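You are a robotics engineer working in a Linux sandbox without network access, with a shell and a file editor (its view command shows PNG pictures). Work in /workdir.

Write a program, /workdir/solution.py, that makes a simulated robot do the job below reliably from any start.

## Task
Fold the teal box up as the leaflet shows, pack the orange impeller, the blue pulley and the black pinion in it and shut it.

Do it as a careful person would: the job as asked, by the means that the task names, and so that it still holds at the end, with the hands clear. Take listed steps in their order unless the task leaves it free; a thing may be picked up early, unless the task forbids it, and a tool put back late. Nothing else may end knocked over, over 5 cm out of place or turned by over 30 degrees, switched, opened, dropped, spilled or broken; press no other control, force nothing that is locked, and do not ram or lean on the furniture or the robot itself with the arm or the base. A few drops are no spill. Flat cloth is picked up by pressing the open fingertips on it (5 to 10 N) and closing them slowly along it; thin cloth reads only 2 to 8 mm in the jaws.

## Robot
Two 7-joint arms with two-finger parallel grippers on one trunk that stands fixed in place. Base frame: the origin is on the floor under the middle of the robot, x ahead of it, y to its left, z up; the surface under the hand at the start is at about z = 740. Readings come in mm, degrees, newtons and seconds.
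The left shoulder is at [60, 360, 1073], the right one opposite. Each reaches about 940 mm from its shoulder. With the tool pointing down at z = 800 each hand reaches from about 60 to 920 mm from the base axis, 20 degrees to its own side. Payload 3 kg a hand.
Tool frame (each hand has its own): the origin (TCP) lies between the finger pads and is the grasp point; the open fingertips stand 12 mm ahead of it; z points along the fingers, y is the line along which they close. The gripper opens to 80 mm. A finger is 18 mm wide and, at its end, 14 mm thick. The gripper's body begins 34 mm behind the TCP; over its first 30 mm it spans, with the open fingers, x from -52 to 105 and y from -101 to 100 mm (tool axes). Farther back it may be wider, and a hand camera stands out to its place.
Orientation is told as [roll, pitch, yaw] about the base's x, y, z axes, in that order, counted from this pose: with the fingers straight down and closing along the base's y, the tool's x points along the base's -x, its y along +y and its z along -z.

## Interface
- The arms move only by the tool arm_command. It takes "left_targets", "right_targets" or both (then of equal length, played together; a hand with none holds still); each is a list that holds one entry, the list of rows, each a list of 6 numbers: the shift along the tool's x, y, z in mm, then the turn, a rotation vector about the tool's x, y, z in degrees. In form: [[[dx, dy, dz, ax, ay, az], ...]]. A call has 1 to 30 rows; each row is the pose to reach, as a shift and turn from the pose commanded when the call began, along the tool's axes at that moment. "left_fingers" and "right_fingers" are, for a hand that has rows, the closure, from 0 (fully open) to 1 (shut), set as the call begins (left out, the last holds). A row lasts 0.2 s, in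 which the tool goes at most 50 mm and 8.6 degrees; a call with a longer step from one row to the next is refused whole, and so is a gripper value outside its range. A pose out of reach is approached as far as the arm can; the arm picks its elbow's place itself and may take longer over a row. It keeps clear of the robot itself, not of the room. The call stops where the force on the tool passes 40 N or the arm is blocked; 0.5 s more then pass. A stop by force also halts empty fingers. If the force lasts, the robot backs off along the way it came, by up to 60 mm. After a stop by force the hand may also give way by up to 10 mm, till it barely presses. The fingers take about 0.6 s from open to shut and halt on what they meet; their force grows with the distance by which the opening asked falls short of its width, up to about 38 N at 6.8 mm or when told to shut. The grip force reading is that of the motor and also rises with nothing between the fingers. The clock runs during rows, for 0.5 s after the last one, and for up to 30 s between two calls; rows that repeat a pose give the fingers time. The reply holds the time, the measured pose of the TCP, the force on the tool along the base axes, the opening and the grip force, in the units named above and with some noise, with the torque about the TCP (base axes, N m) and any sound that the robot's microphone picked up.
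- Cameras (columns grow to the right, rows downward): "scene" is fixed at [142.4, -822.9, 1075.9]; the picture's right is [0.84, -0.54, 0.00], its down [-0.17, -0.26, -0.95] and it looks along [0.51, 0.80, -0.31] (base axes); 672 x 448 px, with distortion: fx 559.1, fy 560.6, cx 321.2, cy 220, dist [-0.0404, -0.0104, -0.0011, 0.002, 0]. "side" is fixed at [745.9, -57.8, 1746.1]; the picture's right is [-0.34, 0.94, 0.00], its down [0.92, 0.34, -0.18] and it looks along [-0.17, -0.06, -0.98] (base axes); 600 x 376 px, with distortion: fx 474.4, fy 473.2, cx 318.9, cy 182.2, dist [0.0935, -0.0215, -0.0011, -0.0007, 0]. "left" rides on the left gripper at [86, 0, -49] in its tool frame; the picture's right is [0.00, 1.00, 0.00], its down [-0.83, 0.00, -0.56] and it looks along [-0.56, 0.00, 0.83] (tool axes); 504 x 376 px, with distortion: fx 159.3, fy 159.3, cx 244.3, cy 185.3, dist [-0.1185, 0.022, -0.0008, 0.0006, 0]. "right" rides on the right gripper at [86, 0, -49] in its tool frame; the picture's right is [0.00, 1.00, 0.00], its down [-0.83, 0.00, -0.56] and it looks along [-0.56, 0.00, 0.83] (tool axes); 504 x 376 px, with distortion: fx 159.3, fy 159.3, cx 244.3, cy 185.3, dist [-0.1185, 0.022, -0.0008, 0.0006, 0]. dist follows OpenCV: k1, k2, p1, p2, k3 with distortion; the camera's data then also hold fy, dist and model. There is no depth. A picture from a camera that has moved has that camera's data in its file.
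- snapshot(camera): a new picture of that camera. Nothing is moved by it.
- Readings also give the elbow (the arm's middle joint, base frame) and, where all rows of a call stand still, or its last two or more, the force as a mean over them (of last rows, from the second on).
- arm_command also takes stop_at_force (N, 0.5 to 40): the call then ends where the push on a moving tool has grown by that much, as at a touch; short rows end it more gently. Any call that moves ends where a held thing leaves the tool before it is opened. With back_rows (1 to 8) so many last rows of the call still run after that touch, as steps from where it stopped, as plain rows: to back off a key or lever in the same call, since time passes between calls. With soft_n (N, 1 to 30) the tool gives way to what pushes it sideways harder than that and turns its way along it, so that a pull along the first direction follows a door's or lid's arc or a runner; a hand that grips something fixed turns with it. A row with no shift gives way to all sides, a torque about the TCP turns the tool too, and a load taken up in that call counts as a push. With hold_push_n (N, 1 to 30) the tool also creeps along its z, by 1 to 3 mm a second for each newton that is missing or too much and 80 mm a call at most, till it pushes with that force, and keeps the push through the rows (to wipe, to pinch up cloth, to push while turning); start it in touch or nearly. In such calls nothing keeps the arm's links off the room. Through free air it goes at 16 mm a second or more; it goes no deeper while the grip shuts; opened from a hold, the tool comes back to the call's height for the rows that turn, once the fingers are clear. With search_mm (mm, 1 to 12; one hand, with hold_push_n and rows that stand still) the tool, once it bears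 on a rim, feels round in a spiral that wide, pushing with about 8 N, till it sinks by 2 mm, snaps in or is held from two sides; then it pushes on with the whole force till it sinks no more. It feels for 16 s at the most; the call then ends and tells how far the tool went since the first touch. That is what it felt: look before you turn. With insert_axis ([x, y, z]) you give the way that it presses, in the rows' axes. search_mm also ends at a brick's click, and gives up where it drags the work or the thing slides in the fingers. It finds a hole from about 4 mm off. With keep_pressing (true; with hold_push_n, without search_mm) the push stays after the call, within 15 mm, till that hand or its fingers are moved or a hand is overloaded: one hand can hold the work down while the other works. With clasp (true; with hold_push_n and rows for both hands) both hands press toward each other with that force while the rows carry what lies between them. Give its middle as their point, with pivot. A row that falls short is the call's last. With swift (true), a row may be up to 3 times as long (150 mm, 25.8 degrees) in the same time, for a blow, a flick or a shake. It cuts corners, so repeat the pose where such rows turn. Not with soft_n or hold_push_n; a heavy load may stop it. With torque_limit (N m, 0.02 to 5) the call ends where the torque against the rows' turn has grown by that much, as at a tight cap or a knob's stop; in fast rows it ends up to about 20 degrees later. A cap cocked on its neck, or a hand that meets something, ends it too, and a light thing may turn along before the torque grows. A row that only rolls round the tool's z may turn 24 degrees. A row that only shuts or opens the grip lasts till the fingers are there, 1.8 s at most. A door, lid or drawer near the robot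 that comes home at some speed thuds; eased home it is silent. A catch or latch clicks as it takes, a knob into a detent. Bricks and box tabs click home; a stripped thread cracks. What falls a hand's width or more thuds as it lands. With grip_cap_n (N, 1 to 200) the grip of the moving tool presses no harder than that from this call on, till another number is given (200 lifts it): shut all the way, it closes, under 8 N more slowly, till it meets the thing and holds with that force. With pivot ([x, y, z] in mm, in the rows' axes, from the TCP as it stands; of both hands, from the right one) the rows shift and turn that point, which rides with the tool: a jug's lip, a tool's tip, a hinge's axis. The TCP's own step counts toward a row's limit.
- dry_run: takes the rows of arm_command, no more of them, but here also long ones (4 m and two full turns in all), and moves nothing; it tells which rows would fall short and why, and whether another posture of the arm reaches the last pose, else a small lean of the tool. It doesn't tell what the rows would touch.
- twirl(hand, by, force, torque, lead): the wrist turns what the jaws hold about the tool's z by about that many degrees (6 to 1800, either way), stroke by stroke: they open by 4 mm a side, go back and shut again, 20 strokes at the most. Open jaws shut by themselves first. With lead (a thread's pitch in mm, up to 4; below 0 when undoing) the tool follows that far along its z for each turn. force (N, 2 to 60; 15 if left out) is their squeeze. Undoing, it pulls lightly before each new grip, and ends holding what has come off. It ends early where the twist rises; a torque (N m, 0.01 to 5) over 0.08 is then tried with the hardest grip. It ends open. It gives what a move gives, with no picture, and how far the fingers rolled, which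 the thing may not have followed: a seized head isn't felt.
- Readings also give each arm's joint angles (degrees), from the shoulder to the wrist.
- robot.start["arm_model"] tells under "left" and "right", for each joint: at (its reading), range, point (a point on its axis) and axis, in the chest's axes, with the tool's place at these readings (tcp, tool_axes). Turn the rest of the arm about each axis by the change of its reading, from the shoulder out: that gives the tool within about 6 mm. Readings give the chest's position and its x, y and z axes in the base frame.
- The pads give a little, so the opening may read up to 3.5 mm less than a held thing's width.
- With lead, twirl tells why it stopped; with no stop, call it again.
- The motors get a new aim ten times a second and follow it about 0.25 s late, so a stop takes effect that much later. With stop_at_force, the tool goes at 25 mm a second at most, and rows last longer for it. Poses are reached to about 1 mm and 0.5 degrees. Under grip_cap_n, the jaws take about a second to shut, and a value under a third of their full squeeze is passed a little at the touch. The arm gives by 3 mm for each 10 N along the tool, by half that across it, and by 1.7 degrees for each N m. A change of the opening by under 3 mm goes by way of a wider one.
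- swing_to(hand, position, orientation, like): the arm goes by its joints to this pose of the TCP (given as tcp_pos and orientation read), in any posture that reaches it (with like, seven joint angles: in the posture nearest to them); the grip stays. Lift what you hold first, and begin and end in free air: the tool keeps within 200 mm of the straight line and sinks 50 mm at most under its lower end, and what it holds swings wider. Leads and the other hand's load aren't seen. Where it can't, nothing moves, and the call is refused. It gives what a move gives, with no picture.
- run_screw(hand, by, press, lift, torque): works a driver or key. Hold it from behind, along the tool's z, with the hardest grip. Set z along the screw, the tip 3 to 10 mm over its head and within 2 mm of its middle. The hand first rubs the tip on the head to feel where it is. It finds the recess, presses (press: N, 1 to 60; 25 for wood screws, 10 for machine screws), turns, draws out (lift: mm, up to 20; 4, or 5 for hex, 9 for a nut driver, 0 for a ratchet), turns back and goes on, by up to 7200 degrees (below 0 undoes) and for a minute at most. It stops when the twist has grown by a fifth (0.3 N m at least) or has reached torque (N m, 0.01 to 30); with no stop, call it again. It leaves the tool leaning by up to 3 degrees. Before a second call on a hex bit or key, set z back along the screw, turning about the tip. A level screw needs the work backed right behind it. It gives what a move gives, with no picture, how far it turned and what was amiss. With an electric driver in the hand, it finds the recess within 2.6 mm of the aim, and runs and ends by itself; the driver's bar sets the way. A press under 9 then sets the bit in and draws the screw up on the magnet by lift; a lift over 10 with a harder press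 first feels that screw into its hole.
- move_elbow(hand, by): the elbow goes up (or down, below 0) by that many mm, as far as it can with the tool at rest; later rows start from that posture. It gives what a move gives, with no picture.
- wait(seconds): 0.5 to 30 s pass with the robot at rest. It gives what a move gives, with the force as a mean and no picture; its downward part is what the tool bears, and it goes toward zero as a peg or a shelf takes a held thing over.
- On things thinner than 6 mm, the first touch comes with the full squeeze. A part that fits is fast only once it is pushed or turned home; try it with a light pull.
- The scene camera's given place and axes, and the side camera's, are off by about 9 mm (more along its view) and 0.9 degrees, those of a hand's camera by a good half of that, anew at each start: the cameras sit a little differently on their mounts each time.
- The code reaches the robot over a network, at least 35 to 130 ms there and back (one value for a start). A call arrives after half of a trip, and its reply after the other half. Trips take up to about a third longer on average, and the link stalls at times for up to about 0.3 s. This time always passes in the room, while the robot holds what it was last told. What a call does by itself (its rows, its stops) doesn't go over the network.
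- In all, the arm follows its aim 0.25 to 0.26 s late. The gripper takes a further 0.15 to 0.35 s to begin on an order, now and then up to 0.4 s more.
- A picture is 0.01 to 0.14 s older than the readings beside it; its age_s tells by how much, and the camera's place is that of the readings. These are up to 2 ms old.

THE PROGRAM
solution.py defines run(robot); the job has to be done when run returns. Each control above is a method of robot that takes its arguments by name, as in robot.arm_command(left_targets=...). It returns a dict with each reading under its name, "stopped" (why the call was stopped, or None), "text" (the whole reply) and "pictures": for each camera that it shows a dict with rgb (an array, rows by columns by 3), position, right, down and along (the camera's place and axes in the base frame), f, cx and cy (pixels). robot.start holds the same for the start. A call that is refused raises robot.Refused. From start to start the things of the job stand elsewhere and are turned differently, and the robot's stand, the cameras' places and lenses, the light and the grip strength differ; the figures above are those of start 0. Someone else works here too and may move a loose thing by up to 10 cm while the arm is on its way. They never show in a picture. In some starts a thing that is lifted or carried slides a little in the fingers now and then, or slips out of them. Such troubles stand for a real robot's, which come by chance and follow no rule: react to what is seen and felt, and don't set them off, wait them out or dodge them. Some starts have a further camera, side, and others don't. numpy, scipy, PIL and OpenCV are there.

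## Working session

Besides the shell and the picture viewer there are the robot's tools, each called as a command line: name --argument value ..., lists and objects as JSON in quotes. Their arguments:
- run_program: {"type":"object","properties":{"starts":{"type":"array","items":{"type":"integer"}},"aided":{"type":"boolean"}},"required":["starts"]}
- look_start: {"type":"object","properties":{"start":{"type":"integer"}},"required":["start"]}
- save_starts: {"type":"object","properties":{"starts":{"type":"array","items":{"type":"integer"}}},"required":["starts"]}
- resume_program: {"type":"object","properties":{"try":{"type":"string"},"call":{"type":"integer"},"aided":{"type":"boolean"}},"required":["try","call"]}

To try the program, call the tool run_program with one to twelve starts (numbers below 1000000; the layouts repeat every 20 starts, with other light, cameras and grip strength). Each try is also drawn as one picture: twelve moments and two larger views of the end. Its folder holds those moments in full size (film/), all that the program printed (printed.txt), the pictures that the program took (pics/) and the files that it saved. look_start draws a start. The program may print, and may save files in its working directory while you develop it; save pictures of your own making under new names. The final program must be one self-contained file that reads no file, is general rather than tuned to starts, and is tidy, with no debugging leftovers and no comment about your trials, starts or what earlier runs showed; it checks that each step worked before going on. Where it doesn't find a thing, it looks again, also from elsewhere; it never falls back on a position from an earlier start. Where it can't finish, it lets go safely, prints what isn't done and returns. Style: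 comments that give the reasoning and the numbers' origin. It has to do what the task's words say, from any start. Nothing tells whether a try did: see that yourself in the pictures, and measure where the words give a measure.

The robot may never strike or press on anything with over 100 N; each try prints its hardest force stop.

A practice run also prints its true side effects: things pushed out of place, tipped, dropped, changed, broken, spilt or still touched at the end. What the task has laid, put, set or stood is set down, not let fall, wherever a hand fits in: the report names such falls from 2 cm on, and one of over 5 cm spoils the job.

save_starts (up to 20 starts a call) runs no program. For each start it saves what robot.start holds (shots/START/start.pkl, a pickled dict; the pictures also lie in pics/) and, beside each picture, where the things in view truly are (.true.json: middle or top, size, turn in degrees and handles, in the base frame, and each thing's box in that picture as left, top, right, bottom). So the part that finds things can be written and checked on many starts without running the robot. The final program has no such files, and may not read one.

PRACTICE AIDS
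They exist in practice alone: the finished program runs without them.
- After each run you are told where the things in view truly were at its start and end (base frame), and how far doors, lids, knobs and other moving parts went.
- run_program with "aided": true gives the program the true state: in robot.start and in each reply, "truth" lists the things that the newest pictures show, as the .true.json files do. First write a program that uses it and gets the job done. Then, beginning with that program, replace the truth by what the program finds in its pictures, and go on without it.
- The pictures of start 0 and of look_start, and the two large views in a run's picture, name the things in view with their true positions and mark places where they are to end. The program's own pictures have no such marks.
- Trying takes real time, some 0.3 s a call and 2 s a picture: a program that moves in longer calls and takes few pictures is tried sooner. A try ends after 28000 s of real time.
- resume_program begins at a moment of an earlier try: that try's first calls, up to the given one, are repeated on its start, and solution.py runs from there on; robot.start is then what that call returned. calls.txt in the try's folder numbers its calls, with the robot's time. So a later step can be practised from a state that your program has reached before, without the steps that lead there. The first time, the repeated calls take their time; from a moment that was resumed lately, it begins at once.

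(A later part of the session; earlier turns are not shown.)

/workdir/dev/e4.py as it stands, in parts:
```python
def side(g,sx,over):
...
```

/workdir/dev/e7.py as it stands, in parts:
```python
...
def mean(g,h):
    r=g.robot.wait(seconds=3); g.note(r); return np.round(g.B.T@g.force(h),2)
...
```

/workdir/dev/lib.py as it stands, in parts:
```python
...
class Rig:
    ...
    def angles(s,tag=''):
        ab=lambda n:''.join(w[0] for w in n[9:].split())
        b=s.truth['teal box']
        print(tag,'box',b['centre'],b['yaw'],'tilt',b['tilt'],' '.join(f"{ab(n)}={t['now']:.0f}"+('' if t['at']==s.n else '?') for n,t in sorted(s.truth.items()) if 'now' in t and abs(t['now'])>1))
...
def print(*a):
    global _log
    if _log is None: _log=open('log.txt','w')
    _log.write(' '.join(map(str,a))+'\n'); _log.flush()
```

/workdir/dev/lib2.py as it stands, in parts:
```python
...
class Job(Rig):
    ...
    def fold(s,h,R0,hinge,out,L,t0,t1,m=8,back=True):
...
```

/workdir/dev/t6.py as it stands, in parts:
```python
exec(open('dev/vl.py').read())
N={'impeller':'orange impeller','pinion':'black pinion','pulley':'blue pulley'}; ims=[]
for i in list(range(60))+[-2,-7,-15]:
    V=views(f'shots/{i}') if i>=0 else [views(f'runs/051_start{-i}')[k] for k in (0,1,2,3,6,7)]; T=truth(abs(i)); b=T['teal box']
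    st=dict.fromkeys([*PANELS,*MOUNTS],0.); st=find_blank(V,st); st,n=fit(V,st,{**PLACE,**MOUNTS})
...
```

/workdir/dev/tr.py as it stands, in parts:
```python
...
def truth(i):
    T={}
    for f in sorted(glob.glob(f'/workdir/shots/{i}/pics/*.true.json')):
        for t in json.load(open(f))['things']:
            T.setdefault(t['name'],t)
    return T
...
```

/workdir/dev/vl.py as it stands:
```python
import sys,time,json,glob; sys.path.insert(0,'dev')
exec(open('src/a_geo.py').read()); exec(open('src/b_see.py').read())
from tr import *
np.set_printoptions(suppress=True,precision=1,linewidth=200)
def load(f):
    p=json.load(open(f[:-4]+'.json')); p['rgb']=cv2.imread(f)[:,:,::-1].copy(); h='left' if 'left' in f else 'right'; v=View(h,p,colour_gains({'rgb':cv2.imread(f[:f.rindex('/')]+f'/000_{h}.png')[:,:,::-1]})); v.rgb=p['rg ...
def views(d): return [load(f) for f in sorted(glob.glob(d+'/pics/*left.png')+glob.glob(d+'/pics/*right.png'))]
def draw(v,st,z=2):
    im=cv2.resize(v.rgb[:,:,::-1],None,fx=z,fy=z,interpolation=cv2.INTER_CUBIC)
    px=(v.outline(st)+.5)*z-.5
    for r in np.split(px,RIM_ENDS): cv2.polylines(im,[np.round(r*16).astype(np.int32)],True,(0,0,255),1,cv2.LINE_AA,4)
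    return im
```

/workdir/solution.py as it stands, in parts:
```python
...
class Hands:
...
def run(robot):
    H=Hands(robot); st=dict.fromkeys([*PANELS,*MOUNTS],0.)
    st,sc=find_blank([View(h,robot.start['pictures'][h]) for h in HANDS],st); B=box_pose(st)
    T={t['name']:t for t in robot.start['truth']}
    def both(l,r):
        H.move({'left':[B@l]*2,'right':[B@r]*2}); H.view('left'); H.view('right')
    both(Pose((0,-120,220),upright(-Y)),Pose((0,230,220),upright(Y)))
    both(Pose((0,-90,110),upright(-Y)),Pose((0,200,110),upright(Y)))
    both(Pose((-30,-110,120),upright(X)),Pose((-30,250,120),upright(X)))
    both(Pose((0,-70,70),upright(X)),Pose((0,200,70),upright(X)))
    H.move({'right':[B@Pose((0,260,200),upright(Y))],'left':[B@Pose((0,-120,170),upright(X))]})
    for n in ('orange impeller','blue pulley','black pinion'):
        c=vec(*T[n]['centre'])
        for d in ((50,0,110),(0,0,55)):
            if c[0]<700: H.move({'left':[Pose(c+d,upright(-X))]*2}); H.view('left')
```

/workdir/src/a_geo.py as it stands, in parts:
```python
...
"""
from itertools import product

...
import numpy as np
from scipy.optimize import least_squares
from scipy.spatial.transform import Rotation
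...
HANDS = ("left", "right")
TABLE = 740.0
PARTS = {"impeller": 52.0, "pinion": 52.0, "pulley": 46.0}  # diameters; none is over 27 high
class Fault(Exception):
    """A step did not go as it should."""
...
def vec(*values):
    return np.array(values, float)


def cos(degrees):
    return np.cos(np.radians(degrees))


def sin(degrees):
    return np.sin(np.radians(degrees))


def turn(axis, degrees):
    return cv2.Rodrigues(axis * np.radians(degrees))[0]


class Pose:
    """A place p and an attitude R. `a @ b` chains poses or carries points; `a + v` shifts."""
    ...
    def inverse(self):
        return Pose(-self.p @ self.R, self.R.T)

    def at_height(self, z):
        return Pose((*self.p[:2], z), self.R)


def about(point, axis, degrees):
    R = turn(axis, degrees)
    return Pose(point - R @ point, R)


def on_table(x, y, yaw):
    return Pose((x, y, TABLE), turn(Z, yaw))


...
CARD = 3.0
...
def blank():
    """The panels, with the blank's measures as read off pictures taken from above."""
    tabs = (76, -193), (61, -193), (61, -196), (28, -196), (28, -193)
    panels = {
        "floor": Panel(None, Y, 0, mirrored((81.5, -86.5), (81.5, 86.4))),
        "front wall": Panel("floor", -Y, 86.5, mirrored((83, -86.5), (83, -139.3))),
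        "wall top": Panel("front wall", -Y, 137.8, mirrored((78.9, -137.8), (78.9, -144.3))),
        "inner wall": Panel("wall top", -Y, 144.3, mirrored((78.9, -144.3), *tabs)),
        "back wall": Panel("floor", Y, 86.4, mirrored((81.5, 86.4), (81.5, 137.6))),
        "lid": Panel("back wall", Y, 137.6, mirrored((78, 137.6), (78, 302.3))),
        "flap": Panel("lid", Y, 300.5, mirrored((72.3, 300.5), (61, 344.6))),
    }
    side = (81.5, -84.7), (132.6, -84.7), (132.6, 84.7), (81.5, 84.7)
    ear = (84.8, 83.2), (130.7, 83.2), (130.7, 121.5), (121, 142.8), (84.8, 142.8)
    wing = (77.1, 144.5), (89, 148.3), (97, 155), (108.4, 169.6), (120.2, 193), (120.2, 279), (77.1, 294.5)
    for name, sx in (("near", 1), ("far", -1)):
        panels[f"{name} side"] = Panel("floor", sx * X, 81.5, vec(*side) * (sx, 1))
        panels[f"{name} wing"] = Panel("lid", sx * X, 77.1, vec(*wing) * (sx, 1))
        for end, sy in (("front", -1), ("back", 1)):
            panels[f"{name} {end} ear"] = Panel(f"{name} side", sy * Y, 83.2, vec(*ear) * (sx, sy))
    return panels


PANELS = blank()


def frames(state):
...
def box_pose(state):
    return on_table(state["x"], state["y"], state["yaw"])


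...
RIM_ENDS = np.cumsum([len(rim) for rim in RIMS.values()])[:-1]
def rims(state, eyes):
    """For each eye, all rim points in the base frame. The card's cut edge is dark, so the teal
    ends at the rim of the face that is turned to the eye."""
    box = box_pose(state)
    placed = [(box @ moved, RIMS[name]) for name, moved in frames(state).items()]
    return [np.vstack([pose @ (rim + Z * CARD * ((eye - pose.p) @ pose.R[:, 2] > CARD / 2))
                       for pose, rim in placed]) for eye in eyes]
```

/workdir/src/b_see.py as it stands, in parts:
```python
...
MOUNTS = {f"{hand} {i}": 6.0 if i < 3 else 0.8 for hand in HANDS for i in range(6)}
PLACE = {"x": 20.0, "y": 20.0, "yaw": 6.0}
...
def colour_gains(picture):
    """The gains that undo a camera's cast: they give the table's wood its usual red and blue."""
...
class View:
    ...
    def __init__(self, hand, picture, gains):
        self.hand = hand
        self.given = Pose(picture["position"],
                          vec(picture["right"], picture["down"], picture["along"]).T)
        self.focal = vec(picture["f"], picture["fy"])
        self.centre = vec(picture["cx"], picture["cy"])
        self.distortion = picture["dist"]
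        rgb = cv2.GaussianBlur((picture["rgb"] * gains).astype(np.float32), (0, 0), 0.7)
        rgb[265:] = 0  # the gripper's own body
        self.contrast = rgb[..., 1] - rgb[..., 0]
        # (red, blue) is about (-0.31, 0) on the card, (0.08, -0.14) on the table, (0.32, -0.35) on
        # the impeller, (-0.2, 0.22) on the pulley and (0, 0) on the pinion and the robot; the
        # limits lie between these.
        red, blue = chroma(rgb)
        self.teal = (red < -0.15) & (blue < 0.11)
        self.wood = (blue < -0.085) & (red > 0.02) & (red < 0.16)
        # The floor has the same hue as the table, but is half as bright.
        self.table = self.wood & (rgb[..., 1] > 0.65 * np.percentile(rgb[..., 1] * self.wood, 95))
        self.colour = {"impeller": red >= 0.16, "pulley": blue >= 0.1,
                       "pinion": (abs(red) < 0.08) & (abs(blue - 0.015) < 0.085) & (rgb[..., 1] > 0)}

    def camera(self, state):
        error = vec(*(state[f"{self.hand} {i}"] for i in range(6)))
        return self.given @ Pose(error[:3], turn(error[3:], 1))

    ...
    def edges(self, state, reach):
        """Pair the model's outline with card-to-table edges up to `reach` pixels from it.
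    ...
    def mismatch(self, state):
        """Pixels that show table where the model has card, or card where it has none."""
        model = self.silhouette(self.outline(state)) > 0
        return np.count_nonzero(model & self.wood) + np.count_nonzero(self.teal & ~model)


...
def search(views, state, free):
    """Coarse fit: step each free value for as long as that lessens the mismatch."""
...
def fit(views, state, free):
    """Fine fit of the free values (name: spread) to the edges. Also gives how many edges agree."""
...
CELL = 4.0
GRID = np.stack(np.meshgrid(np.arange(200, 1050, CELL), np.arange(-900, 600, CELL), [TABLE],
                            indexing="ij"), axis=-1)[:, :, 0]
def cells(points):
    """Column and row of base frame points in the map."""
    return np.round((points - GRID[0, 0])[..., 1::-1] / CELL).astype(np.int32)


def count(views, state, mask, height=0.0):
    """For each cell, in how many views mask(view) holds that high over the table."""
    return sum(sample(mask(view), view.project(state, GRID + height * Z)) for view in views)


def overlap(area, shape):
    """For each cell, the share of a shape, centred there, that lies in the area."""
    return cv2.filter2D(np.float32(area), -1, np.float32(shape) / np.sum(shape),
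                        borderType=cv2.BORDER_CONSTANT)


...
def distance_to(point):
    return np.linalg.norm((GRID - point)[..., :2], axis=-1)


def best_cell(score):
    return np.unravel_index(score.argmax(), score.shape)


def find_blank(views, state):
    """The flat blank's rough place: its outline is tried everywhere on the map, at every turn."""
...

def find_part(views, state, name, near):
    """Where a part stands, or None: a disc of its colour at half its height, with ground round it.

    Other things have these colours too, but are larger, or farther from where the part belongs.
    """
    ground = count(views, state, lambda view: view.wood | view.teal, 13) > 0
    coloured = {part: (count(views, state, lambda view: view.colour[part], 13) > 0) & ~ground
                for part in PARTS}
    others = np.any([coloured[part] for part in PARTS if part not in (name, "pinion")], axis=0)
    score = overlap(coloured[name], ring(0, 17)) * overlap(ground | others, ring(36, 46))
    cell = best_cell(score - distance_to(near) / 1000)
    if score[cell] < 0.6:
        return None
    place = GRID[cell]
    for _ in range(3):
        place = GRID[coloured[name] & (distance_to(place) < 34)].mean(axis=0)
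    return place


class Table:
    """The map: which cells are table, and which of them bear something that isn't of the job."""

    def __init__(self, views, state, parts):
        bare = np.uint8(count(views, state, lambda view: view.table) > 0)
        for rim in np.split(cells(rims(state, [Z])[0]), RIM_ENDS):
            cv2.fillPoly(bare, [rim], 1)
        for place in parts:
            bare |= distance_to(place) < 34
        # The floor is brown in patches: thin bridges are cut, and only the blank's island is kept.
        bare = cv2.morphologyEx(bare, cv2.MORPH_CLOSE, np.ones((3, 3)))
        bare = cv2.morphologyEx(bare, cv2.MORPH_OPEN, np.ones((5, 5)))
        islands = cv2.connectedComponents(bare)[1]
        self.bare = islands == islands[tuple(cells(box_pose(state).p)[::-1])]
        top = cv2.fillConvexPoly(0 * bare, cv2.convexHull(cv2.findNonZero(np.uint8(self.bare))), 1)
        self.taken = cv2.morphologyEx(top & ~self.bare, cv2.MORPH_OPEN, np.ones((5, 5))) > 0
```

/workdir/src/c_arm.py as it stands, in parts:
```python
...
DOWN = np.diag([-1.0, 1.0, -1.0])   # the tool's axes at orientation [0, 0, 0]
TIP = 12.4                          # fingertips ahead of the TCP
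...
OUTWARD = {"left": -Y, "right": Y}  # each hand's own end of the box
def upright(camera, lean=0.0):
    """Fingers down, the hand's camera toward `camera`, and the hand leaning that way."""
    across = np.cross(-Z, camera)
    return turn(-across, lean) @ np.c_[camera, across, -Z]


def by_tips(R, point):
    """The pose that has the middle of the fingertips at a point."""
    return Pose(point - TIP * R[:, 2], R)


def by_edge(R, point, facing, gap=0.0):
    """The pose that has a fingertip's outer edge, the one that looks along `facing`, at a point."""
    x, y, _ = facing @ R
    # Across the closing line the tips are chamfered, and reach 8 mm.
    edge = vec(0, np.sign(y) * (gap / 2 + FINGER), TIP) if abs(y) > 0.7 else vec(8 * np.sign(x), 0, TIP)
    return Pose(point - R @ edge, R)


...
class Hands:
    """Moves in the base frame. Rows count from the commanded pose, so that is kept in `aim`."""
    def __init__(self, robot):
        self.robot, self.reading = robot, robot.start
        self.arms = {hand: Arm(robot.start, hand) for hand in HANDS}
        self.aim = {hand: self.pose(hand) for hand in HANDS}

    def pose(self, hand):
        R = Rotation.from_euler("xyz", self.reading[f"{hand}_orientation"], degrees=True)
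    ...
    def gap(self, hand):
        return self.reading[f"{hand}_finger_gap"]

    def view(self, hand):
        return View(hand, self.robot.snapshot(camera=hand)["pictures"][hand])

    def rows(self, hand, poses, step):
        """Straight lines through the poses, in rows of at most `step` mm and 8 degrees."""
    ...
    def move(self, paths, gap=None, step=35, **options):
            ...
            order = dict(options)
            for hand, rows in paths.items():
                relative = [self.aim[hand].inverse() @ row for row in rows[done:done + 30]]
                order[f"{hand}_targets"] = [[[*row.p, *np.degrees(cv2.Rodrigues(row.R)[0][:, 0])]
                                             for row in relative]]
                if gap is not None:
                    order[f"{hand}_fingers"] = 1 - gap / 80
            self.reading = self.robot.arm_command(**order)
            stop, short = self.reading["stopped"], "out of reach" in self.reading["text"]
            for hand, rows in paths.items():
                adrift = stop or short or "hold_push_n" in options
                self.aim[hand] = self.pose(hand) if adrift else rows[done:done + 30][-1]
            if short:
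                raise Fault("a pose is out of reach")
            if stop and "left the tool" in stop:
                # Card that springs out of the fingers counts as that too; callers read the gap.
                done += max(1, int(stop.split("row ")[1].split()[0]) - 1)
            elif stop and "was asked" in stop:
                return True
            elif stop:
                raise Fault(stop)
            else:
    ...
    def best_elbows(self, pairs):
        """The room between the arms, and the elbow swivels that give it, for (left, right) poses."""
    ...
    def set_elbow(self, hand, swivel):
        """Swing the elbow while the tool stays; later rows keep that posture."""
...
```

View /workdir/dev/v/a.png

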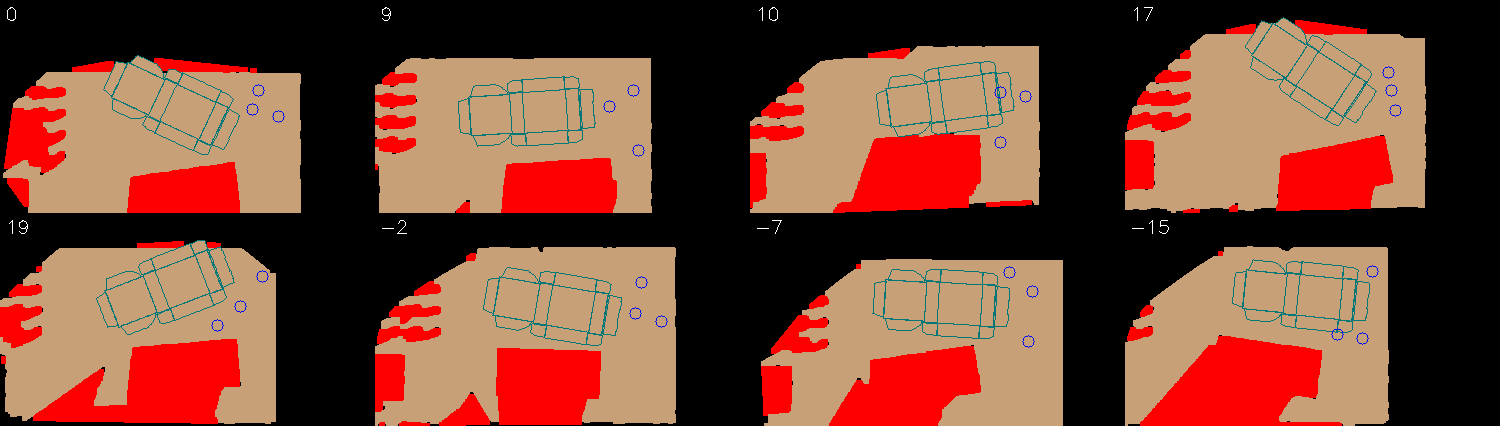

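```bash
cd /workdir; python - <<'E'
s=open('src/b_see.py').read()
a=s.index('class Table:')
s=s[:a]+'''def cover(pose, zone):
    """The cells under a zone, a list of rectangles (X from, X to, Y from, Y to) in a frame."""
    mask = np.zeros(GRID.shape[:2], np.uint8)
    for x0, x1, y0, y1 in zone:
        cv2.fillPoly(mask, [cells(pose @ vec((x0, y0, 0), (x1, y0, 0), (x1, y1, 0), (x0, y1, 0)))], 1)
    return mask > 0


def distance_from(area):
    return CELL * cv2.distanceTransform(np.uint8(~area), cv2.DIST_L2, 5)


def map_table(views, state, parts):
    """The cells that are free for the job, and those where something else stands on the table."""
    wood = np.uint8(count(views, state, lambda view: view.table) > 0)
    _, islands, sizes, _ = cv2.connectedComponentsWithStats(
        cv2.morphologyEx(wood, cv2.MORPH_OPEN, np.ones((5, 5))))
    wood = np.uint8(np.isin(islands, np.flatnonzero(sizes[:, cv2.CC_STAT_AREA] > 500)[1:]))
    top = cv2.fillConvexPoly(0 * wood, cv2.convexHull(cv2.findNonZero(wood)), 1)
    free = wood | cover(box_pose(state), BLANK)
    for place in parts:
        free |= distance_to(place) < 38
    taken = cv2.morphologyEx(top & (1 - free), cv2.MORPH_OPEN, np.ones((5, 5)))
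    return top > taken, taken > 0
'''
s=s.replace("view.wood | view.teal, 13)","view.wood | view.teal, 11)").replace("view.colour[part], 13)","view.colour[part], 11)")
s=s.replace("""    cell = best_cell(score - distance_to(near) / 1000)
""","""    score *= distance_to(near) < within
    cell = best_cell(score - distance_to(near) / 1000)
""").replace("def find_part(views, state, name, near):","def find_part(views, state, name, near, within):")
open('src/b_see.py','w').write(s)
s=open('src/a_geo.py').read()
s=s.replace("PANELS = blank()\n","PANELS = blank()\nBLANK = [(-135, 135, -145, 145), (-80, 80, -197, 0), (-122, 122, 0, 346)]  # rectangles round it\n")
open('src/a_geo.py','w').write(s)
s=open('src/c_arm.py').read()
s=s.replace('''        self.aim = {hand: self.pose(hand) for hand in HANDS}

''','''        self.gains = {hand: colour_gains(robot.start["pictures"][hand]) for hand in HANDS}
        self.aim = {hand: self.pose(hand) for hand in HANDS}
        self.clicks = 0

''').replace('''["pictures"][hand])

    def rows''','''["pictures"][hand], self.gains[hand])

    def settle(self, hand):
        """In free air the hand is where it was told to be, so the reading renews the aim."""
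        self.aim[hand] = self.pose(hand)

    def rows''').replace('''            stop, short =''','''            self.clicks += str(self.reading.get("heard")).count("click")
            stop, short =''').replace('''                return
            self.aim[hand] = self.pose(hand)
''','''                return
            self.settle(hand)
''')
open('src/c_arm.py','w').write(s)
E
cat > src/d_work.py <<'E'


# ---------------------------------------------------------------- working on the box

PARK = {"left": Pose((0, -200, 170), upright(-Y)), "right": Pose((0, 260, 170), upright(Y))}


class Bench:
    """Looks and moves in the box's frame."""

    def __init__(self, robot):
        self.hands = Hands(robot)
        self.state = dict.fromkeys([*PANELS, *MOUNTS, *PLACE], 0.0)

    def look(self, **expected):
        """Fit the box's place, and the creases named, starting from their expected angles."""
        expected = {name.replace("_", " "): angle for name, angle in expected.items()}
        views = [self.hands.view(hand) for hand in HANDS]
        guess, free = {**self.state, **expected}, {**PLACE, **dict.fromkeys(expected, 15.0)}
        state, agreeing = min((fit(views, first, free) for first in (guess, search(views, guess, free))),
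                              key=lambda found: sum(view.mismatch(found[0]) for view in views))
        if agreeing < 30:
            raise Fault("the box doesn't look as it should")
        moved = np.linalg.norm(box_pose(state).p - box_pose(self.state).p)
        self.state, self.views = state, views
        return moved

    def aim(self, hand):
        return box_pose(self.state).inverse() @ self.hands.aim[hand]

    def move(self, hand, *poses, **options):
        box = box_pose(self.state)
        return self.hands.move({hand: [box @ pose for pose in poses]}, **options)

    def grip(self, hand, gap, **options):
        """Set the opening; the jaws need up to 0.75 s to begin and 0.6 s to get there."""
        self.move(hand, *[self.aim(hand)] * 6, gap=gap, **options)
        return self.hands.gap(hand)

    def push(self, hand, way, force, *poses):
        """Push one way with a steady force, at rest or through the poses, and keep on pushing."""
        self.move(hand, *(poses or [self.aim(hand)] * 9), hold_push_n=force, keep_pressing=True,
                  insert_axis=list(way @ self.aim(hand).R))

    def leave(self, hand, shift):
        """Step off a contact into free air."""
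        self.hands.settle(hand)
        self.move(hand, *[self.aim(hand) + shift] * 2)
        self.hands.settle(hand)

    def let_go(self, hand, gap):
        self.grip(hand, gap)
        self.leave(hand, 60 * Z)

    def hover(self, hand, pose, gap=None, height=90):
        """Go over a pose, with the fingertips well above the 54 mm walls."""
        now = self.aim(hand)
        self.move(hand, now.at_height(max(height, now.p[2])), pose.at_height(height), gap=gap)
        self.hands.settle(hand)

    def lower(self, hand, pose):
        """Go straight down to a pose that should be free, feeling for what may be in the way."""
        self.move(hand, pose.at_height(self.aim(hand).p[2]))
        if self.move(hand, pose, step=5, stop_at_force=7):
            raise Fault(f"something is in the {hand} hand's way")

    def hold_down(self, hand, pose, force):
        """Press the fingertips on the card, which they touch at this pose."""
        self.lower(hand, pose + 9 * Z)
        if not self.move(hand, pose + -5 * Z, step=3, stop_at_force=3):
            raise Fault("the card isn't under the fingers")
        self.push(hand, -Z, force)

    def pinch(self, hand, pose, thickness):
        """Shut the fingers on a standing wall."""
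        self.move(hand, *[pose] * 6, gap=0)
        if not thickness - 2.5 < self.hands.gap(hand) < thickness + 4:
            raise Fault("the wall isn't between the fingers")

    def square_frame(self):
        """Like the box's frame, but square to the robot and where both arms have room."""
        return on_table(np.clip(self.state["x"], 460, 540), self.state["y"], 180)

    def park(self, *hands):
        """Lift each hand to its own end, from where its camera sees the whole box."""
        top = rims(self.state, [Z])[0][:, 2].max()
        paths = {}
        for hand in hands:
            now, goal = self.hands.aim[hand], self.square_frame() @ PARK[hand]
            paths[hand] = [now.at_height(max(now.p[2], top + 45, TABLE + 90)),
                           goal.at_height(max(goal.p[2], top + 45))]
        self.hands.move(paths)
        for hand in hands:
            self.hands.settle(hand)

    def stance(self, *plans):
        """Of several plans {hand: poses}, take the roomiest, and set the elbows for it."""
        box = box_pose(self.state)
        rated = [self.hands.best_elbows([(box @ left, box @ right)
                                         for left, right in product(plan["left"], plan["right"])])
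                 for plan in plans]
        room, *swivels = max(rated)
        if room == -np.inf:
            raise Fault("the box lies out of the hands' reach")
        for hand, swivel in zip(HANDS, swivels):
            self.hands.set_elbow(hand, swivel)
        return rated.index(max(rated))

    def check_unmoved(self):
        if self.look() > 15:
            raise Fault("the box has been moved")


class Crease:
    """How one flat panel is folded over: one hand holds the blank down, the other's shut fingers
    lift the panel's edge at a spot along the crease."""

    def __init__(self, name, over, holder, hold, spot, peel, fold=None):
        self.name, self.over, self.holder, self.hold = name, over, holder, hold
        self.lifter = HANDS[holder == "left"]
        panel = PANELS[name]
        self.out, self.length, self.hinge = panel.out, panel.length, panel.hinge + spot
        # Tilted by 2 degrees, the fingertip meets the table with its leading edge only.
        self.peel = turn(panel.axis, 2) @ peel
        self.fold = self.peel if fold is None else turn(panel.axis, 2) @ fold

    def beside(self, z):
        """The finger 6 mm off the flat panel's edge."""
        point = self.hinge * (1, 1, 0) + self.out * (self.length + 6) + z * Z
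        return by_edge(self.peel, point, -self.out)

    def behind(self, angle, lead=0.0, depth=9.0):
        """The finger behind the panel, its tip `depth` below the edge, and `lead` further in."""
        radius, drop = (self.length, depth) if angle <= 90 else (self.length - depth, 0)
        point = (self.hinge + self.out * (radius * cos(angle) + CARD / 2 * sin(angle) - lead)
                 + Z * (radius * sin(angle) - CARD / 2 * cos(angle) - drop))
        return by_edge(self.fold, point, -self.out)

    def plan(self):
        return {self.holder: [self.hold], self.lifter: [self.beside(0), self.behind(self.over)]}


def side_pose(side, point, R):
    """A pose by a side wall held at 88 degrees; point is (outward, Y, up from the crease)."""
    panel = PANELS[f"{side} side"]
    return Pose(panel.hinge, turn(panel.axis, -2)) @ Pose(point * (panel.out + Y + Z), R)


def lid_pose(wall, lid, reach, tilt, wing=45.0, clear=0.0, aside=0.0, roll=None):
    """The right hand, 76 mm open, behind the lid, for these angles of back wall and lid.

    One fingertip is on the lid's back, `reach` from its crease (`clear` off it), the other on the
    far wing, 36 mm from its crease (`aside` off it); the hand is rolled to touch both. The fingers
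    lean back from the upright by `tilt`. Under a lid that is still low, they bear its front edge.
    """
    along, back = vec(0, cos(wall + lid), sin(wall + lid)), vec(0, sin(wall + lid), -cos(wall + lid))
    if roll is None:
        roll = np.degrees(np.arcsin((36 * sin(wing) + CARD / 2 * (1 - cos(wing)) + clear) / 76))
    closing, behind = -cos(roll) * X - sin(roll) * back, -sin(roll) * X + cos(roll) * back
    slope = wall + lid - 90 + tilt
    z, x = -cos(slope) * along - sin(slope) * behind, -sin(slope) * along + cos(slope) * behind
    crease = PANELS["back wall"].hinge + PANELS["back wall"].length * vec(0, cos(wall), sin(wall))
    foot = (crease + (CARD / 2 + clear) * back
            - X * (77.1 + 36 * cos(wing) + CARD / 2 * sin(wing) + aside - 76 * cos(roll)))
    tip = foot + reach * along if slope >= 0 else foot + 163 * along + (163 - reach) * z
    return by_tips(np.c_[x, np.cross(z, x), z], tip + 38 * closing + np.interp(slope, (0, 60), (8, 5)) * x)


def clear_height(pose, points, gap):
    """The least height of the TCP at which the upright hand, with a part in it, clears the points."""
    x, y, _ = ((points - pose.p) @ pose.R).T
    underside = np.select([np.hypot(x, y) < 34, (abs(x) < 16) & (abs(y) < gap / 2 + 28),
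                           (-58 < x) & (x < 111) & (abs(y) < 107)], [-GRASP, -TIP, 34], np.inf)
    return (points[:, 2] - underside).max() + 5
E
cat > src/e_job.py <<'E'


# ---------------------------------------------------------------- the job

GRASP = 20.0  # TCP over a part's foot: in the box the gripper's body then just clears the walls
SHOULDER = vec(60, 360, TABLE)
# The fingers of each part clear the walls and the parts before it; all clear the wings and flap.
SLOTS = {"impeller": Pose((-33, 15, CARD + GRASP), upright(X)),
         "pinion": Pose((33, 15, CARD + GRASP), upright(X)),
         "pulley": Pose((0, -38, CARD + GRASP), upright(-Y))}
# For the tray and for the lid: `room` must be free table, for the card and the grippers' bodies
# (the side toward the robot may overhang); no part may stand in `fingers`.
EDGES = [*BLANK, (-185, 185, -135, 135)]
TRAY = {"room": [(-250, 70, -150, 170), (-135, 70, -225, 350)], "fingers": [*EDGES, (-10, 30, -280, 0)]}
LID = {"room": [(-235, 70, -100, 310), (-110, 70, 300, 480)],
       "fingers": [(-105, 105, -110, 150), (-45, 45, -235, 0), (-185, 185, 145, 300), (-75, 75, 300, 410)]}


class Job(Bench):
    def __init__(self, robot):
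        super().__init__(robot)
        self.parts, self.packed = {}, set()
        self.free = self.taken = None

    # ------------------------------------------------------------ finding things

    def survey(self):
        """Find the blank, the cameras' errors, the parts and the free table."""
        views = [self.hands.view(hand) for hand in HANDS]
        state = find_blank(views, self.state)
        if state is None:
            self.hands.move({"left": [Pose((520, 60, TABLE + 330), DOWN)],
                             "right": [Pose((520, -330, TABLE + 330), DOWN)]})
            raise Fault("the blank isn't in sight")
        self.state = state
        # Two looks, a quarter turn apart, tell a camera's shift from the blank's.
        close = []
        for left, right in ((Pose((0, -170, 220), upright(-Y)), Pose((0, 230, 220), upright(Y))),
                            (Pose((0, -130, 130), upright(X)), Pose((0, 250, 130), upright(X)))):
            frame = self.square_frame()
            self.hands.move({"left": [frame @ left] * 2, "right": [frame @ right] * 2})
            close += [self.hands.view(hand) for hand in HANDS]
        state, agreeing = fit(close, state, {**PLACE, **MOUNTS})
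        if agreeing < 0.7 * sum(len(view.edges(state, 12)[0]) for view in close) or agreeing < 300:
            raise Fault("the pictures of the blank don't agree")
        self.state = state
        for name in PARTS:
            self.parts[name] = self.seek(name, views + close, box_pose(state) @ (-150 * Y), 400)
        self.free, self.taken = map_table(views + close, state, self.parts.values())
        self.park(*HANDS)

    def seek(self, name, views, near, within):
        """A part's place; if these views don't show it, the left hand looks from higher up."""
        place = find_part(views, self.state, name, near, within)
        for shift in ((0, 0), (-70, 90), (70, 90), (0, -90)):
            if place is not None:
                return place
            now, x, y = self.hands.aim["left"], *(near[:2] + shift)
            self.hands.move({"left": [now.at_height(max(now.p[2], TABLE + 200)),
                                      Pose((np.clip(x, 440, 600), y, TABLE + 250), DOWN)]})
            place = find_part([self.hands.view("left")], self.state, name, near, max(within, 300))
        if place is None:
            raise Fault(f"the {name} isn't in sight")
        return place

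    def best_place(self, stage):
        """Where the box should lie for a stage. The arms have most room round (520, -50)."""
        shape = cover(on_table(*GRID[100, 150, :2], 180), stage["room"])[:201, :301]
        blocked = 1 - overlap(self.free, shape)
        cost = 20000 * blocked + abs(GRID[..., 0] - 520) + abs(GRID[..., 1] + 50)
        return on_table(*GRID[best_cell(-cost)][:2], 180)

    # ------------------------------------------------------------ making room

    def swept(self, goal):
        """The cells that the blank and the fingers at its edges cross on its way to a goal."""
        now = vec(self.state["x"], self.state["y"], self.state["yaw"] % 360)
        zone = EDGES if self.state["front wall"] < 45 else LID["fingers"]
        return np.any([cover(on_table(*place), zone) for place in np.linspace(now, (*goal.p[:2], 180), 9)],
                      axis=0)

    def make_room(self, stage):
        """Look, set aside the parts that are in a stage's way, and draw the box to its place."""
        self.park(*HANDS)
        self.look()
        goal = self.best_place(stage)
        needed = self.swept(goal) | cover(goal, stage["fingers"])
        for name in sorted(set(PARTS) - self.packed):
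            seen = find_part(self.views, self.state, name, self.parts[name], 150)
            self.parts[name] = self.parts[name] if seen is None else seen
        for name in sorted(set(PARTS) - self.packed, key=lambda part: -self.parts[part][1]):
            if (needed & (distance_to(self.parts[name]) < 32)).any():
                self.set_aside(name, needed | cover(self.best_place(LID), LID["fingers"]))
        if self.state["near side"] > 45:
            self.draw_to(goal)

    def spare_spot(self, name, needed):
        """The nearest free spot that the left hand reaches well, with room for its fingers."""
        good = ((distance_from(needed) > 40) & (distance_from(~self.free) > 40)
                & (distance_from(self.taken) > 75) & (distance_to(SHOULDER) > 350)
                & (GRID[..., 0] < 800) & (GRID[..., 1] > self.state["y"] - 80))
        for other in set(PARTS) - self.packed - {name}:
            good &= distance_to(self.parts[other]) > 75
        if not good.any():
            raise Fault(f"there is no room to set the {name} aside")
        return GRID[best_cell(good * 1e4 - distance_to(self.parts[name]))]

    def set_aside(self, name, needed):
        grasp = self.pick(name)
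        spot = self.spare_spot(name, needed)
        self.carry(name, self.grasp_at(name, spot, PARTS[name] + 14, grasp.R))
        self.parts[name] = spot
        self.park("left")

    def draw_to(self, goal):
        """Slide the box by a standing wall: the front if it is made, else the near side."""
        for _ in range(3):
            off = goal.inverse() @ box_pose(self.state)
            if np.linalg.norm(off.p) < 15 and abs(off.R[1, 0]) < sin(4):
                return
            if self.state["front wall"] > 45:
                hand, grasp, thickness = "left", Pose((0, -83.2, 38), upright(X)), 3 * CARD
            else:
                hand = "right" if self.state["yaw"] % 360 > 165 else "left"
                grasp = side_pose("near", 50 * OUTWARD[hand] + 36 * Z, upright(OUTWARD[hand]))
                thickness = CARD
            self.hover(hand, grasp, gap=56)
            self.look()
            self.lower(hand, grasp)
            self.pinch(hand, grasp, thickness)
            self.look()
            # Lifted by 1 mm, the card slides lightly; it is turned slowly for its length.
            held, start = self.aim(hand), vec(self.state["x"], self.state["y"], self.state["yaw"] % 360)
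            way = [on_table(*place) @ held + Z for place in np.linspace(start, (*goal.p[:2], 180), 16)]
            self.hands.move({hand: [*way, goal @ held]}, step=15)
            self.state.update(x=goal.p[0], y=goal.p[1], yaw=180.0)
            self.let_go(hand, 56)
            self.park(hand)
            self.look()
        raise Fault("the box doesn't follow the hand")

    # ------------------------------------------------------------ handling parts

    def obstacles(self, but):
        """Points on what stands up: the box's panels and the other parts."""
        points = [rim.mean(axis=0) + share * (rim - rim.mean(axis=0))
                  for rim in np.split(rims(self.state, [Z])[0], RIM_ENDS) for share in (1, 0.6, 0.2)]
        points += [GRID[distance_to(place) < 27] + 27 * Z for name, place in self.parts.items() if name != but]
        points = np.vstack(points)
        return points[points[:, 2] > TABLE + 6]

    def grasp_at(self, name, place, gap, like):
        """The parts are round, so the hand is turned to where it meets least."""
        points, tall = self.obstacles(name), GRID[self.taken]
        on_card = cover(box_pose(self.state), BLANK)[tuple(cells(place)[::-1])]
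        place = place + (GRASP + CARD * (on_card and self.state["front wall"] < 45)) * Z

        def cost(pose):
            x, y, _ = ((tall - pose.p) @ pose.R).T
            under_body = ((abs(x) < 42) & (abs(y) < 112)) | ((-64 < x) & (x < 115) & (abs(y) < 45))
            return (max(0, clear_height(pose, points, gap) - place[2]) + under_body.sum()
                    - 0.1 * np.trace(like.T @ pose.R))

        return min((Pose(place, turn(Z, yaw) @ DOWN) for yaw in range(-90, 91, 15)), key=cost)

    def pick(self, name):
        """Grasp a part, after a look from right above it has shown it where it was thought."""
        for _ in range(4):
            grasp = self.grasp_at(name, self.parts[name], 80, DOWN)
            now = self.hands.aim["left"]
            self.hands.move({"left": [now.at_height(max(now.p[2], TABLE + 90)), *[grasp + 65 * Z] * 2]}, gap=80)
            self.hands.settle("left")
            thought = self.parts[name]
            self.parts[name] = self.seek(name, [self.hands.view("left")], thought, 150)
            shift = self.parts[name] - thought
            if np.linalg.norm(shift) < 8 and self.hands.aim["left"].p[2] < TABLE + 100:
                self.lower("left", box_pose(self.state).inverse() @ (grasp + shift))
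                self.grip("left", 0)
                self.check_held(name)
                return grasp + shift
        raise Fault(f"the {name} doesn't stay in its place")

    def check_held(self, name):
        # The pads sink between teeth and vanes, so the opening may read well under the diameter.
        if not PARTS[name] - 10 < self.hands.gap("left") < PARTS[name] + 3:
            raise Fault(f"the {name} isn't in the hand")

    def carry(self, name, goal):
        """Carry the part no higher than the way asks, and set it down."""
        way, points = self.hands.rows("left", [goal], 15), self.obstacles(name)
        way = [self.hands.aim["left"], *way]
        need = maximum_filter1d([max(TABLE + GRASP + 12, clear_height(pose, points, PARTS[name]))
                                 for pose in way], 3)
        # It rises once and sinks once.
        heights = np.minimum(np.maximum.accumulate(need), np.maximum.accumulate(need[::-1])[::-1])
        self.hands.move({"left": [way[0].at_height(heights[0])] * 2})
        self.check_held(name)
        self.hands.move({"left": [pose.at_height(z) for pose, z in zip(way, heights)]}, step=20)
        self.parts[name] = goal.at_height(TABLE).p
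        self.check_held(name)
        self.hands.move({"left": [goal + -2 * Z]}, step=3, stop_at_force=3)
        if self.hands.pose("left").p[2] > goal.p[2] + 12:
            raise Fault(f"something is under the {name}")
        self.let_go("left", PARTS[name] + 10)

    # ------------------------------------------------------------ folding

    def fold_panel(self, least, *creases):
        """Fold a panel well past its mark: card springs back to about half of its deepest fold."""
        crease = creases[self.stance(*(crease.plan() for crease in creases))]
        name, hand, out = crease.name, crease.lifter, crease.out
        self.hover(crease.holder, crease.hold, gap=76)
        self.hover(hand, crease.beside(0), gap=0)
        self.check_unmoved()
        self.hold_down(crease.holder, crease.hold, 24)
        self.check_unmoved()
        if self.state[name] < 8:
            # No finger gets under flat card. Its back, pushed on the cut edge, lifts that by
            # friction till it slips at about 40 degrees; the edge then stays up far enough.
            self.lower(hand, crease.beside(6))
            self.move(hand, crease.beside(-1), step=2, stop_at_force=2)
            self.push(hand, -out, 13)
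            bite = self.aim(hand)
            self.push(hand, -out, 13, *(bite + crease.length * (out * (cos(angle) - 1) + Z * sin(angle))
                                        for angle in np.linspace(6.5, 52, 8)))
            self.leave(hand, 30 * out)
            self.look(**{name: 17})
            if self.state[name] < 8:
                raise Fault(f"the {name} didn't come up")
        first = self.state[name]
        depth = min(9, crease.length * sin(first) - CARD / 2)
        self.hover(hand, crease.behind(first, -12, depth), height=75)
        self.lower(hand, crease.behind(first, -12, depth))
        # The finger leads the arc at first, so that the edge doesn't slip over its tip.
        arc = [crease.behind(angle, np.interp(angle, (40, 90), (4.5, 0)), depth)
               for angle in (first, first, *np.arange(first, crease.over, 8), *[crease.over] * 4)]
        self.move(hand, *arc, step=8)
        self.move(hand, *(crease.behind(angle, 0, depth) for angle in np.arange(crease.over, 75, -10)),
                  crease.behind(75, -10, depth))
        self.state[name] = crease.over / 2
        self.park(hand)
        self.leave(crease.holder, 70 * Z)
        self.park(crease.holder)
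        self.look(**{name: crease.over / 2})
        if self.state[name] < least:
            raise Fault(f"the {name} doesn't stand")

    def fold_side(self, side):
        self.make_room(TRAY)
        # The holder leans back, so that the near side passes under its camera.
        self.fold_panel(65, *(Crease(f"{side} side", 163, holder,
                                     by_tips(upright(X, -7), vec(15 if side == "near" else 25, 0, CARD)
                                             + 70 * OUTWARD[holder]),
                                     -68 * OUTWARD[holder], upright(-OUTWARD[holder])) for holder in HANDS))
        # Folded so far, the side has bent its ears back against the flat walls.
        self.state.update({f"{side} front ear": -15.0, f"{side} back ear": -15.0})
        self.look(**{f"{side} front ear": -15, f"{side} back ear": -15})

    def hold_side(self, hand, side, worker_poses, gap):
        """Pinch a side near the hand's own end, while the other hand waits over its first pose."""
        worker = HANDS[hand == "left"]
        grasp = side_pose(side, (55 if hand == "left" else 62) * OUTWARD[hand] + 36 * Z,
                          upright(OUTWARD[hand], 18))
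        self.stance({hand: [grasp], worker: worker_poses})
        outward = 5 * PANELS[f"{side} side"].out
        self.hover(hand, grasp + outward, gap=50)
        self.hover(worker, worker_poses[0], gap=gap)
        self.check_unmoved()
        self.lower(hand, grasp + outward)
        self.pinch(hand, grasp, CARD)
        self.state[f"{side} side"] = 88.0
        self.check_unmoved()

    def fold_ear(self, side, end):
        """One finger sweeps the ear round its crease, till it lies along the side's inside."""
        self.make_room(TRAY)
        holder, hand = HANDS if end == "back" else HANDS[::-1]
        name, rest, R = f"{side} {end} ear", self.state[f"{side} side"], upright(OUTWARD[hand], 17)

        def pose(outward, beyond):
            """The inner finger, from the ear's crease; the TCP of the 34 mm open hand is 24 further."""
            return side_pose(side, (outward + 24) * X + (83.2 + beyond) * OUTWARD[hand] + 23 * Z - TIP * R[:, 2], R)

        way = [pose(34, 34), pose(-5, 38), pose(-25, 30), pose(-33, 12), pose(-33, -34), pose(-31.5, -34)]
        self.hold_side(holder, side, [way[0], way[-1]], 34)
        self.lower(hand, way[0])
        self.move(hand, *way[1:], step=12)
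        # A back ear is squeezed flat and then rests square. A front ear is left springy, so that
        # it leans on the front wall and leaves room for the inner wall.
        if end == "back" and not 5 < self.grip(hand, 0) < 12:
            raise Fault(f"the {name} isn't between the fingers")
        self.move(hand, *[way[-1]] * 4, pose(-33, 24), gap=34, step=15)
        self.park(hand)
        self.let_go(holder, 40)
        self.park(holder)
        self.look(**{name: 93 if end == "back" else 77, f"{side} side": rest})
        if self.state[name] < 55:
            raise Fault(f"the {name} doesn't stay in")

    def fold_front(self):
        """Raise the front, roll its inner wall over the ears, and press the tabs home."""
        self.make_room(TRAY)

        def finger(y, z):
            """The left hand, 37 mm open, by its inner finger's back; the other ends outside the wall."""
            return by_edge(upright(X), vec(10, y, z), Y, 37)

        def astride(y, z):
            return by_tips(upright(X), vec(10, y, z))

        self.hold_side("right", "near", [finger(-204, 2), finger(-42, 20)], 37)
        # With the blank tipped up, the finger gets a hold low on the edge, which then stays on it.
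        held = self.aim("right")
        self.move("right", held + 18 * Z, step=6)
        self.lower("left", finger(-204, 2))
        self.push("left", Y, 6)
        self.move("right", *[held] * 6, step=6)
        self.push("right", -Z, 14)
        self.hands.settle("left")
        self.move("left", *(finger(-86.5 - 101 * cos(angle), 101 * sin(angle) - np.interp(angle, (6, 69), (8.5, 10.5)))
                            for angle in range(10, 91, 8)), step=15)
        self.look(front_wall=78, wall_top=21, inner_wall=9)
        if self.state["front wall"] < 50:
            raise Fault("the front didn't come up")
        self.move("left", *(finger(-86.5 + 40 * sin(angle), 55 + 38 * cos(angle)) for angle in range(15, 91, 15)),
                  finger(-42, 55), step=10)
        for _ in range(3):
            # The inner wall may have pushed an ear ahead of it; rocking it lets the ear slip back.
            self.move("left", *[finger(-42, 52), finger(-42, 52), finger(-42, 66), finger(-42, 66)] * 6, step=5)
            if not self.move("left", finger(-42, 20), step=4, stop_at_force=15):
                break
            self.move("left", finger(-42, 66), step=7)
        else:
            raise Fault("the inner wall doesn't go down")
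        self.state.update({"front wall": 90.0, "wall top": 80.0, "inner wall": 99.0, "near side": 89.0,
                           "far side": 89.0, "near front ear": 90.0, "far front ear": 90.0})
        # The walls are squeezed together, and then the gripper's body presses the wall's top down
        # between lightly shut fingers, till both tabs click.
        self.hands.clicks = 0
        for _ in range(3):
            self.move("left", *[astride(-76.2, 14)] * 4, *[astride(-76.2, 7)] * 2, gap=24, step=4)
            self.move("left", *[astride(-83.2, 7)] * 6, gap=0, step=2)
            self.grip("left", 0, grip_cap_n=6)
            self.move("left", astride(-83.2, -3), step=2, stop_at_force=25)
            self.grip("left", 24, grip_cap_n=200)
            if self.hands.clicks >= 2:
                break
        self.let_go("left", 30)
        self.park("left")
        self.let_go("right", 40)
        self.park("right")
        self.look(front_wall=90)
        if self.hands.clicks < 2 or self.state["front wall"] < 80:
            raise Fault("the tabs aren't home")

    def fold_lid_panel(self, name):
        """The lid has no catch: it is the far wing and the flap that hold it, by rubbing on the
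        walls. So they are left springy; the near wing, which no finger will guide, is set square."""
        self.make_room(LID)
        on_lid = by_tips(upright(-Y, 10), vec(0, 175, CARD))
        least, crease = {
            "near wing": (85, Crease(name, 178, "right", by_tips(upright(Y, 15), vec(0, 299, CARD)),
                                     203 * Y, upright(-Y))),
            "far wing": (35, Crease(name, 92, "left", on_lid, 266 * Y, upright(Y), upright(Y, 10))),
            "flap": (70, Crease(name, 152, "left", on_lid, 0 * Y, upright(X), upright(Y, 10))),
        }[name]
        self.fold_panel(least, crease)

    def raise_lid(self):
        """Swing the back wall and the lid up by the near wing; they stay a finger's room off the table."""
        self.make_room(LID)
        hold = by_tips(upright(-Y, 45), vec(0, -79, 53))
        grasp = Pose((75.5, 250, 33), turn(Y, -3) @ upright(Y, 20))

        def swung(angle):
            return about(PANELS["back wall"].hinge, X, angle) @ grasp

        self.stance({"left": [hold], "right": [grasp, swung(75)]})
        self.hover("left", hold, gap=80)
        self.hover("right", grasp, gap=30)
        self.check_unmoved()
        self.hold_down("left", hold, 22)
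        self.check_unmoved()
        self.lower("right", grasp)
        self.pinch("right", grasp, CARD)
        self.move("right", *map(swung, (*range(5, 76, 5), *range(70, 24, -5))), step=25)
        self.grip("right", 30)
        self.leave("right", -60 * swung(25).R[:, 2])
        self.state["back wall"] = 21.0
        self.leave("left", 30 * Z)
        self.park(*HANDS)
        self.look(back_wall=21, lid=0)
        if self.state["back wall"] < 12:
            raise Fault("the lid doesn't stay up")

    # ------------------------------------------------------------ packing and shutting

    def in_box(self, place):
        return abs((box_pose(self.state).inverse() @ place)[:2]).max() < 50

    def pack(self, name):
        self.park(*HANDS)
        self.look()
        self.hands.set_elbow("left", 15)
        self.pick(name)
        self.carry(name, box_pose(self.state) @ SLOTS[name])
        self.move("left", *[Pose((-60, 0, 130), upright(X))] * 2)
        self.parts[name] = self.seek(name, [self.hands.view("left")], self.parts[name], 150)
        if not self.in_box(self.parts[name]):
            raise Fault(f"the {name} isn't in the box")
        self.packed.add(name)

    def shut(self):
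        self.park(*HANDS)
        self.look(back_wall=self.state["back wall"], lid=self.state["lid"])
        hold = by_tips(upright(-Y, 50), vec(0, -79, 53))
        wall, lid = self.state["back wall"], self.state["lid"]
        first = lid_pose(wall, lid, 147, 35, aside=10)
        self.stance({"left": [hold], "right": [first, lid_pose(90, 24, 128, 35), lid_pose(90, 58, 128, 18, 92),
                                               lid_pose(90, 79, 95, 15, 92, aside=20, roll=0)]})
        self.hover("left", hold, gap=80)
        self.check_unmoved()
        self.hold_down("left", hold, 26)
        self.check_unmoved()
        self.move("right", (first + 45 * Y).at_height(self.aim("right").p[2]), first + 45 * Y, first + 4 * Y, gap=76)
        self.move("right", *(lid_pose(angle, lid, 147, 35, aside=10) for angle in np.linspace(wall, 90, 8)),
                  *(lid_pose(90, angle, reach, 35, aside=10) for angle, reach in ((10, 140), (18, 132), (24, 128))),
                  step=25)
        # The outer finger folds the far wing in along its arc, and holds it so till it is inside.
        self.move("right", *(lid_pose(90, 24, 128, 35, wing, clear)
                             for wing, clear in ((45, 0), (55, 4), (65, 6), (75, 6), (85, 6), (92, 6), (92, 6))), step=4)
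        self.move("right", *(lid_pose(90, angle, 128, 47 - angle / 2, 92, np.interp(angle, (24, 35), (6, 1)))
                             for angle in (30, 35, 40, 45, 52, 58, 58)), step=6)

        def press(angle, reach):
            return lid_pose(90, angle, reach, 15, 92, aside=20, roll=0)

        self.move("right", lid_pose(90, 58, 128, 18, 92, aside=12), press(60, 115), step=10)
        self.state.update({"back wall": 90.0, "lid": 60.0, "far wing": 90.0})
        self.leave("left", 8 * Z)

        def tuck(y, z):
            return by_tips(upright(-Y, 45), vec(0, y, z))

        self.move("left", tuck(-110, 68), gap=0)
        self.move("right", press(66, 105), press(71, 95), press(71, 95), step=10)
        self.state["lid"] = 71.0
        self.look(lid=71)
        self.move("left", *[tuck(-78, 68)] * 3, step=5)
        self.move("right", press(76, 95), press(79, 95), press(79, 95), step=10)
        self.move("left", tuck(-130, 72))
        self.move("right", press(85, 100), press(91, 105), press(91, 105), step=5)
        self.state.update({"lid": 90.0, "flap": 90.0})
        self.leave("right", 60 * Z)
        self.park(*HANDS)
        self.look(back_wall=90, lid=90)
        if self.state["back wall"] + self.state["lid"] < 176:
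            raise Fault("the lid doesn't stay shut")

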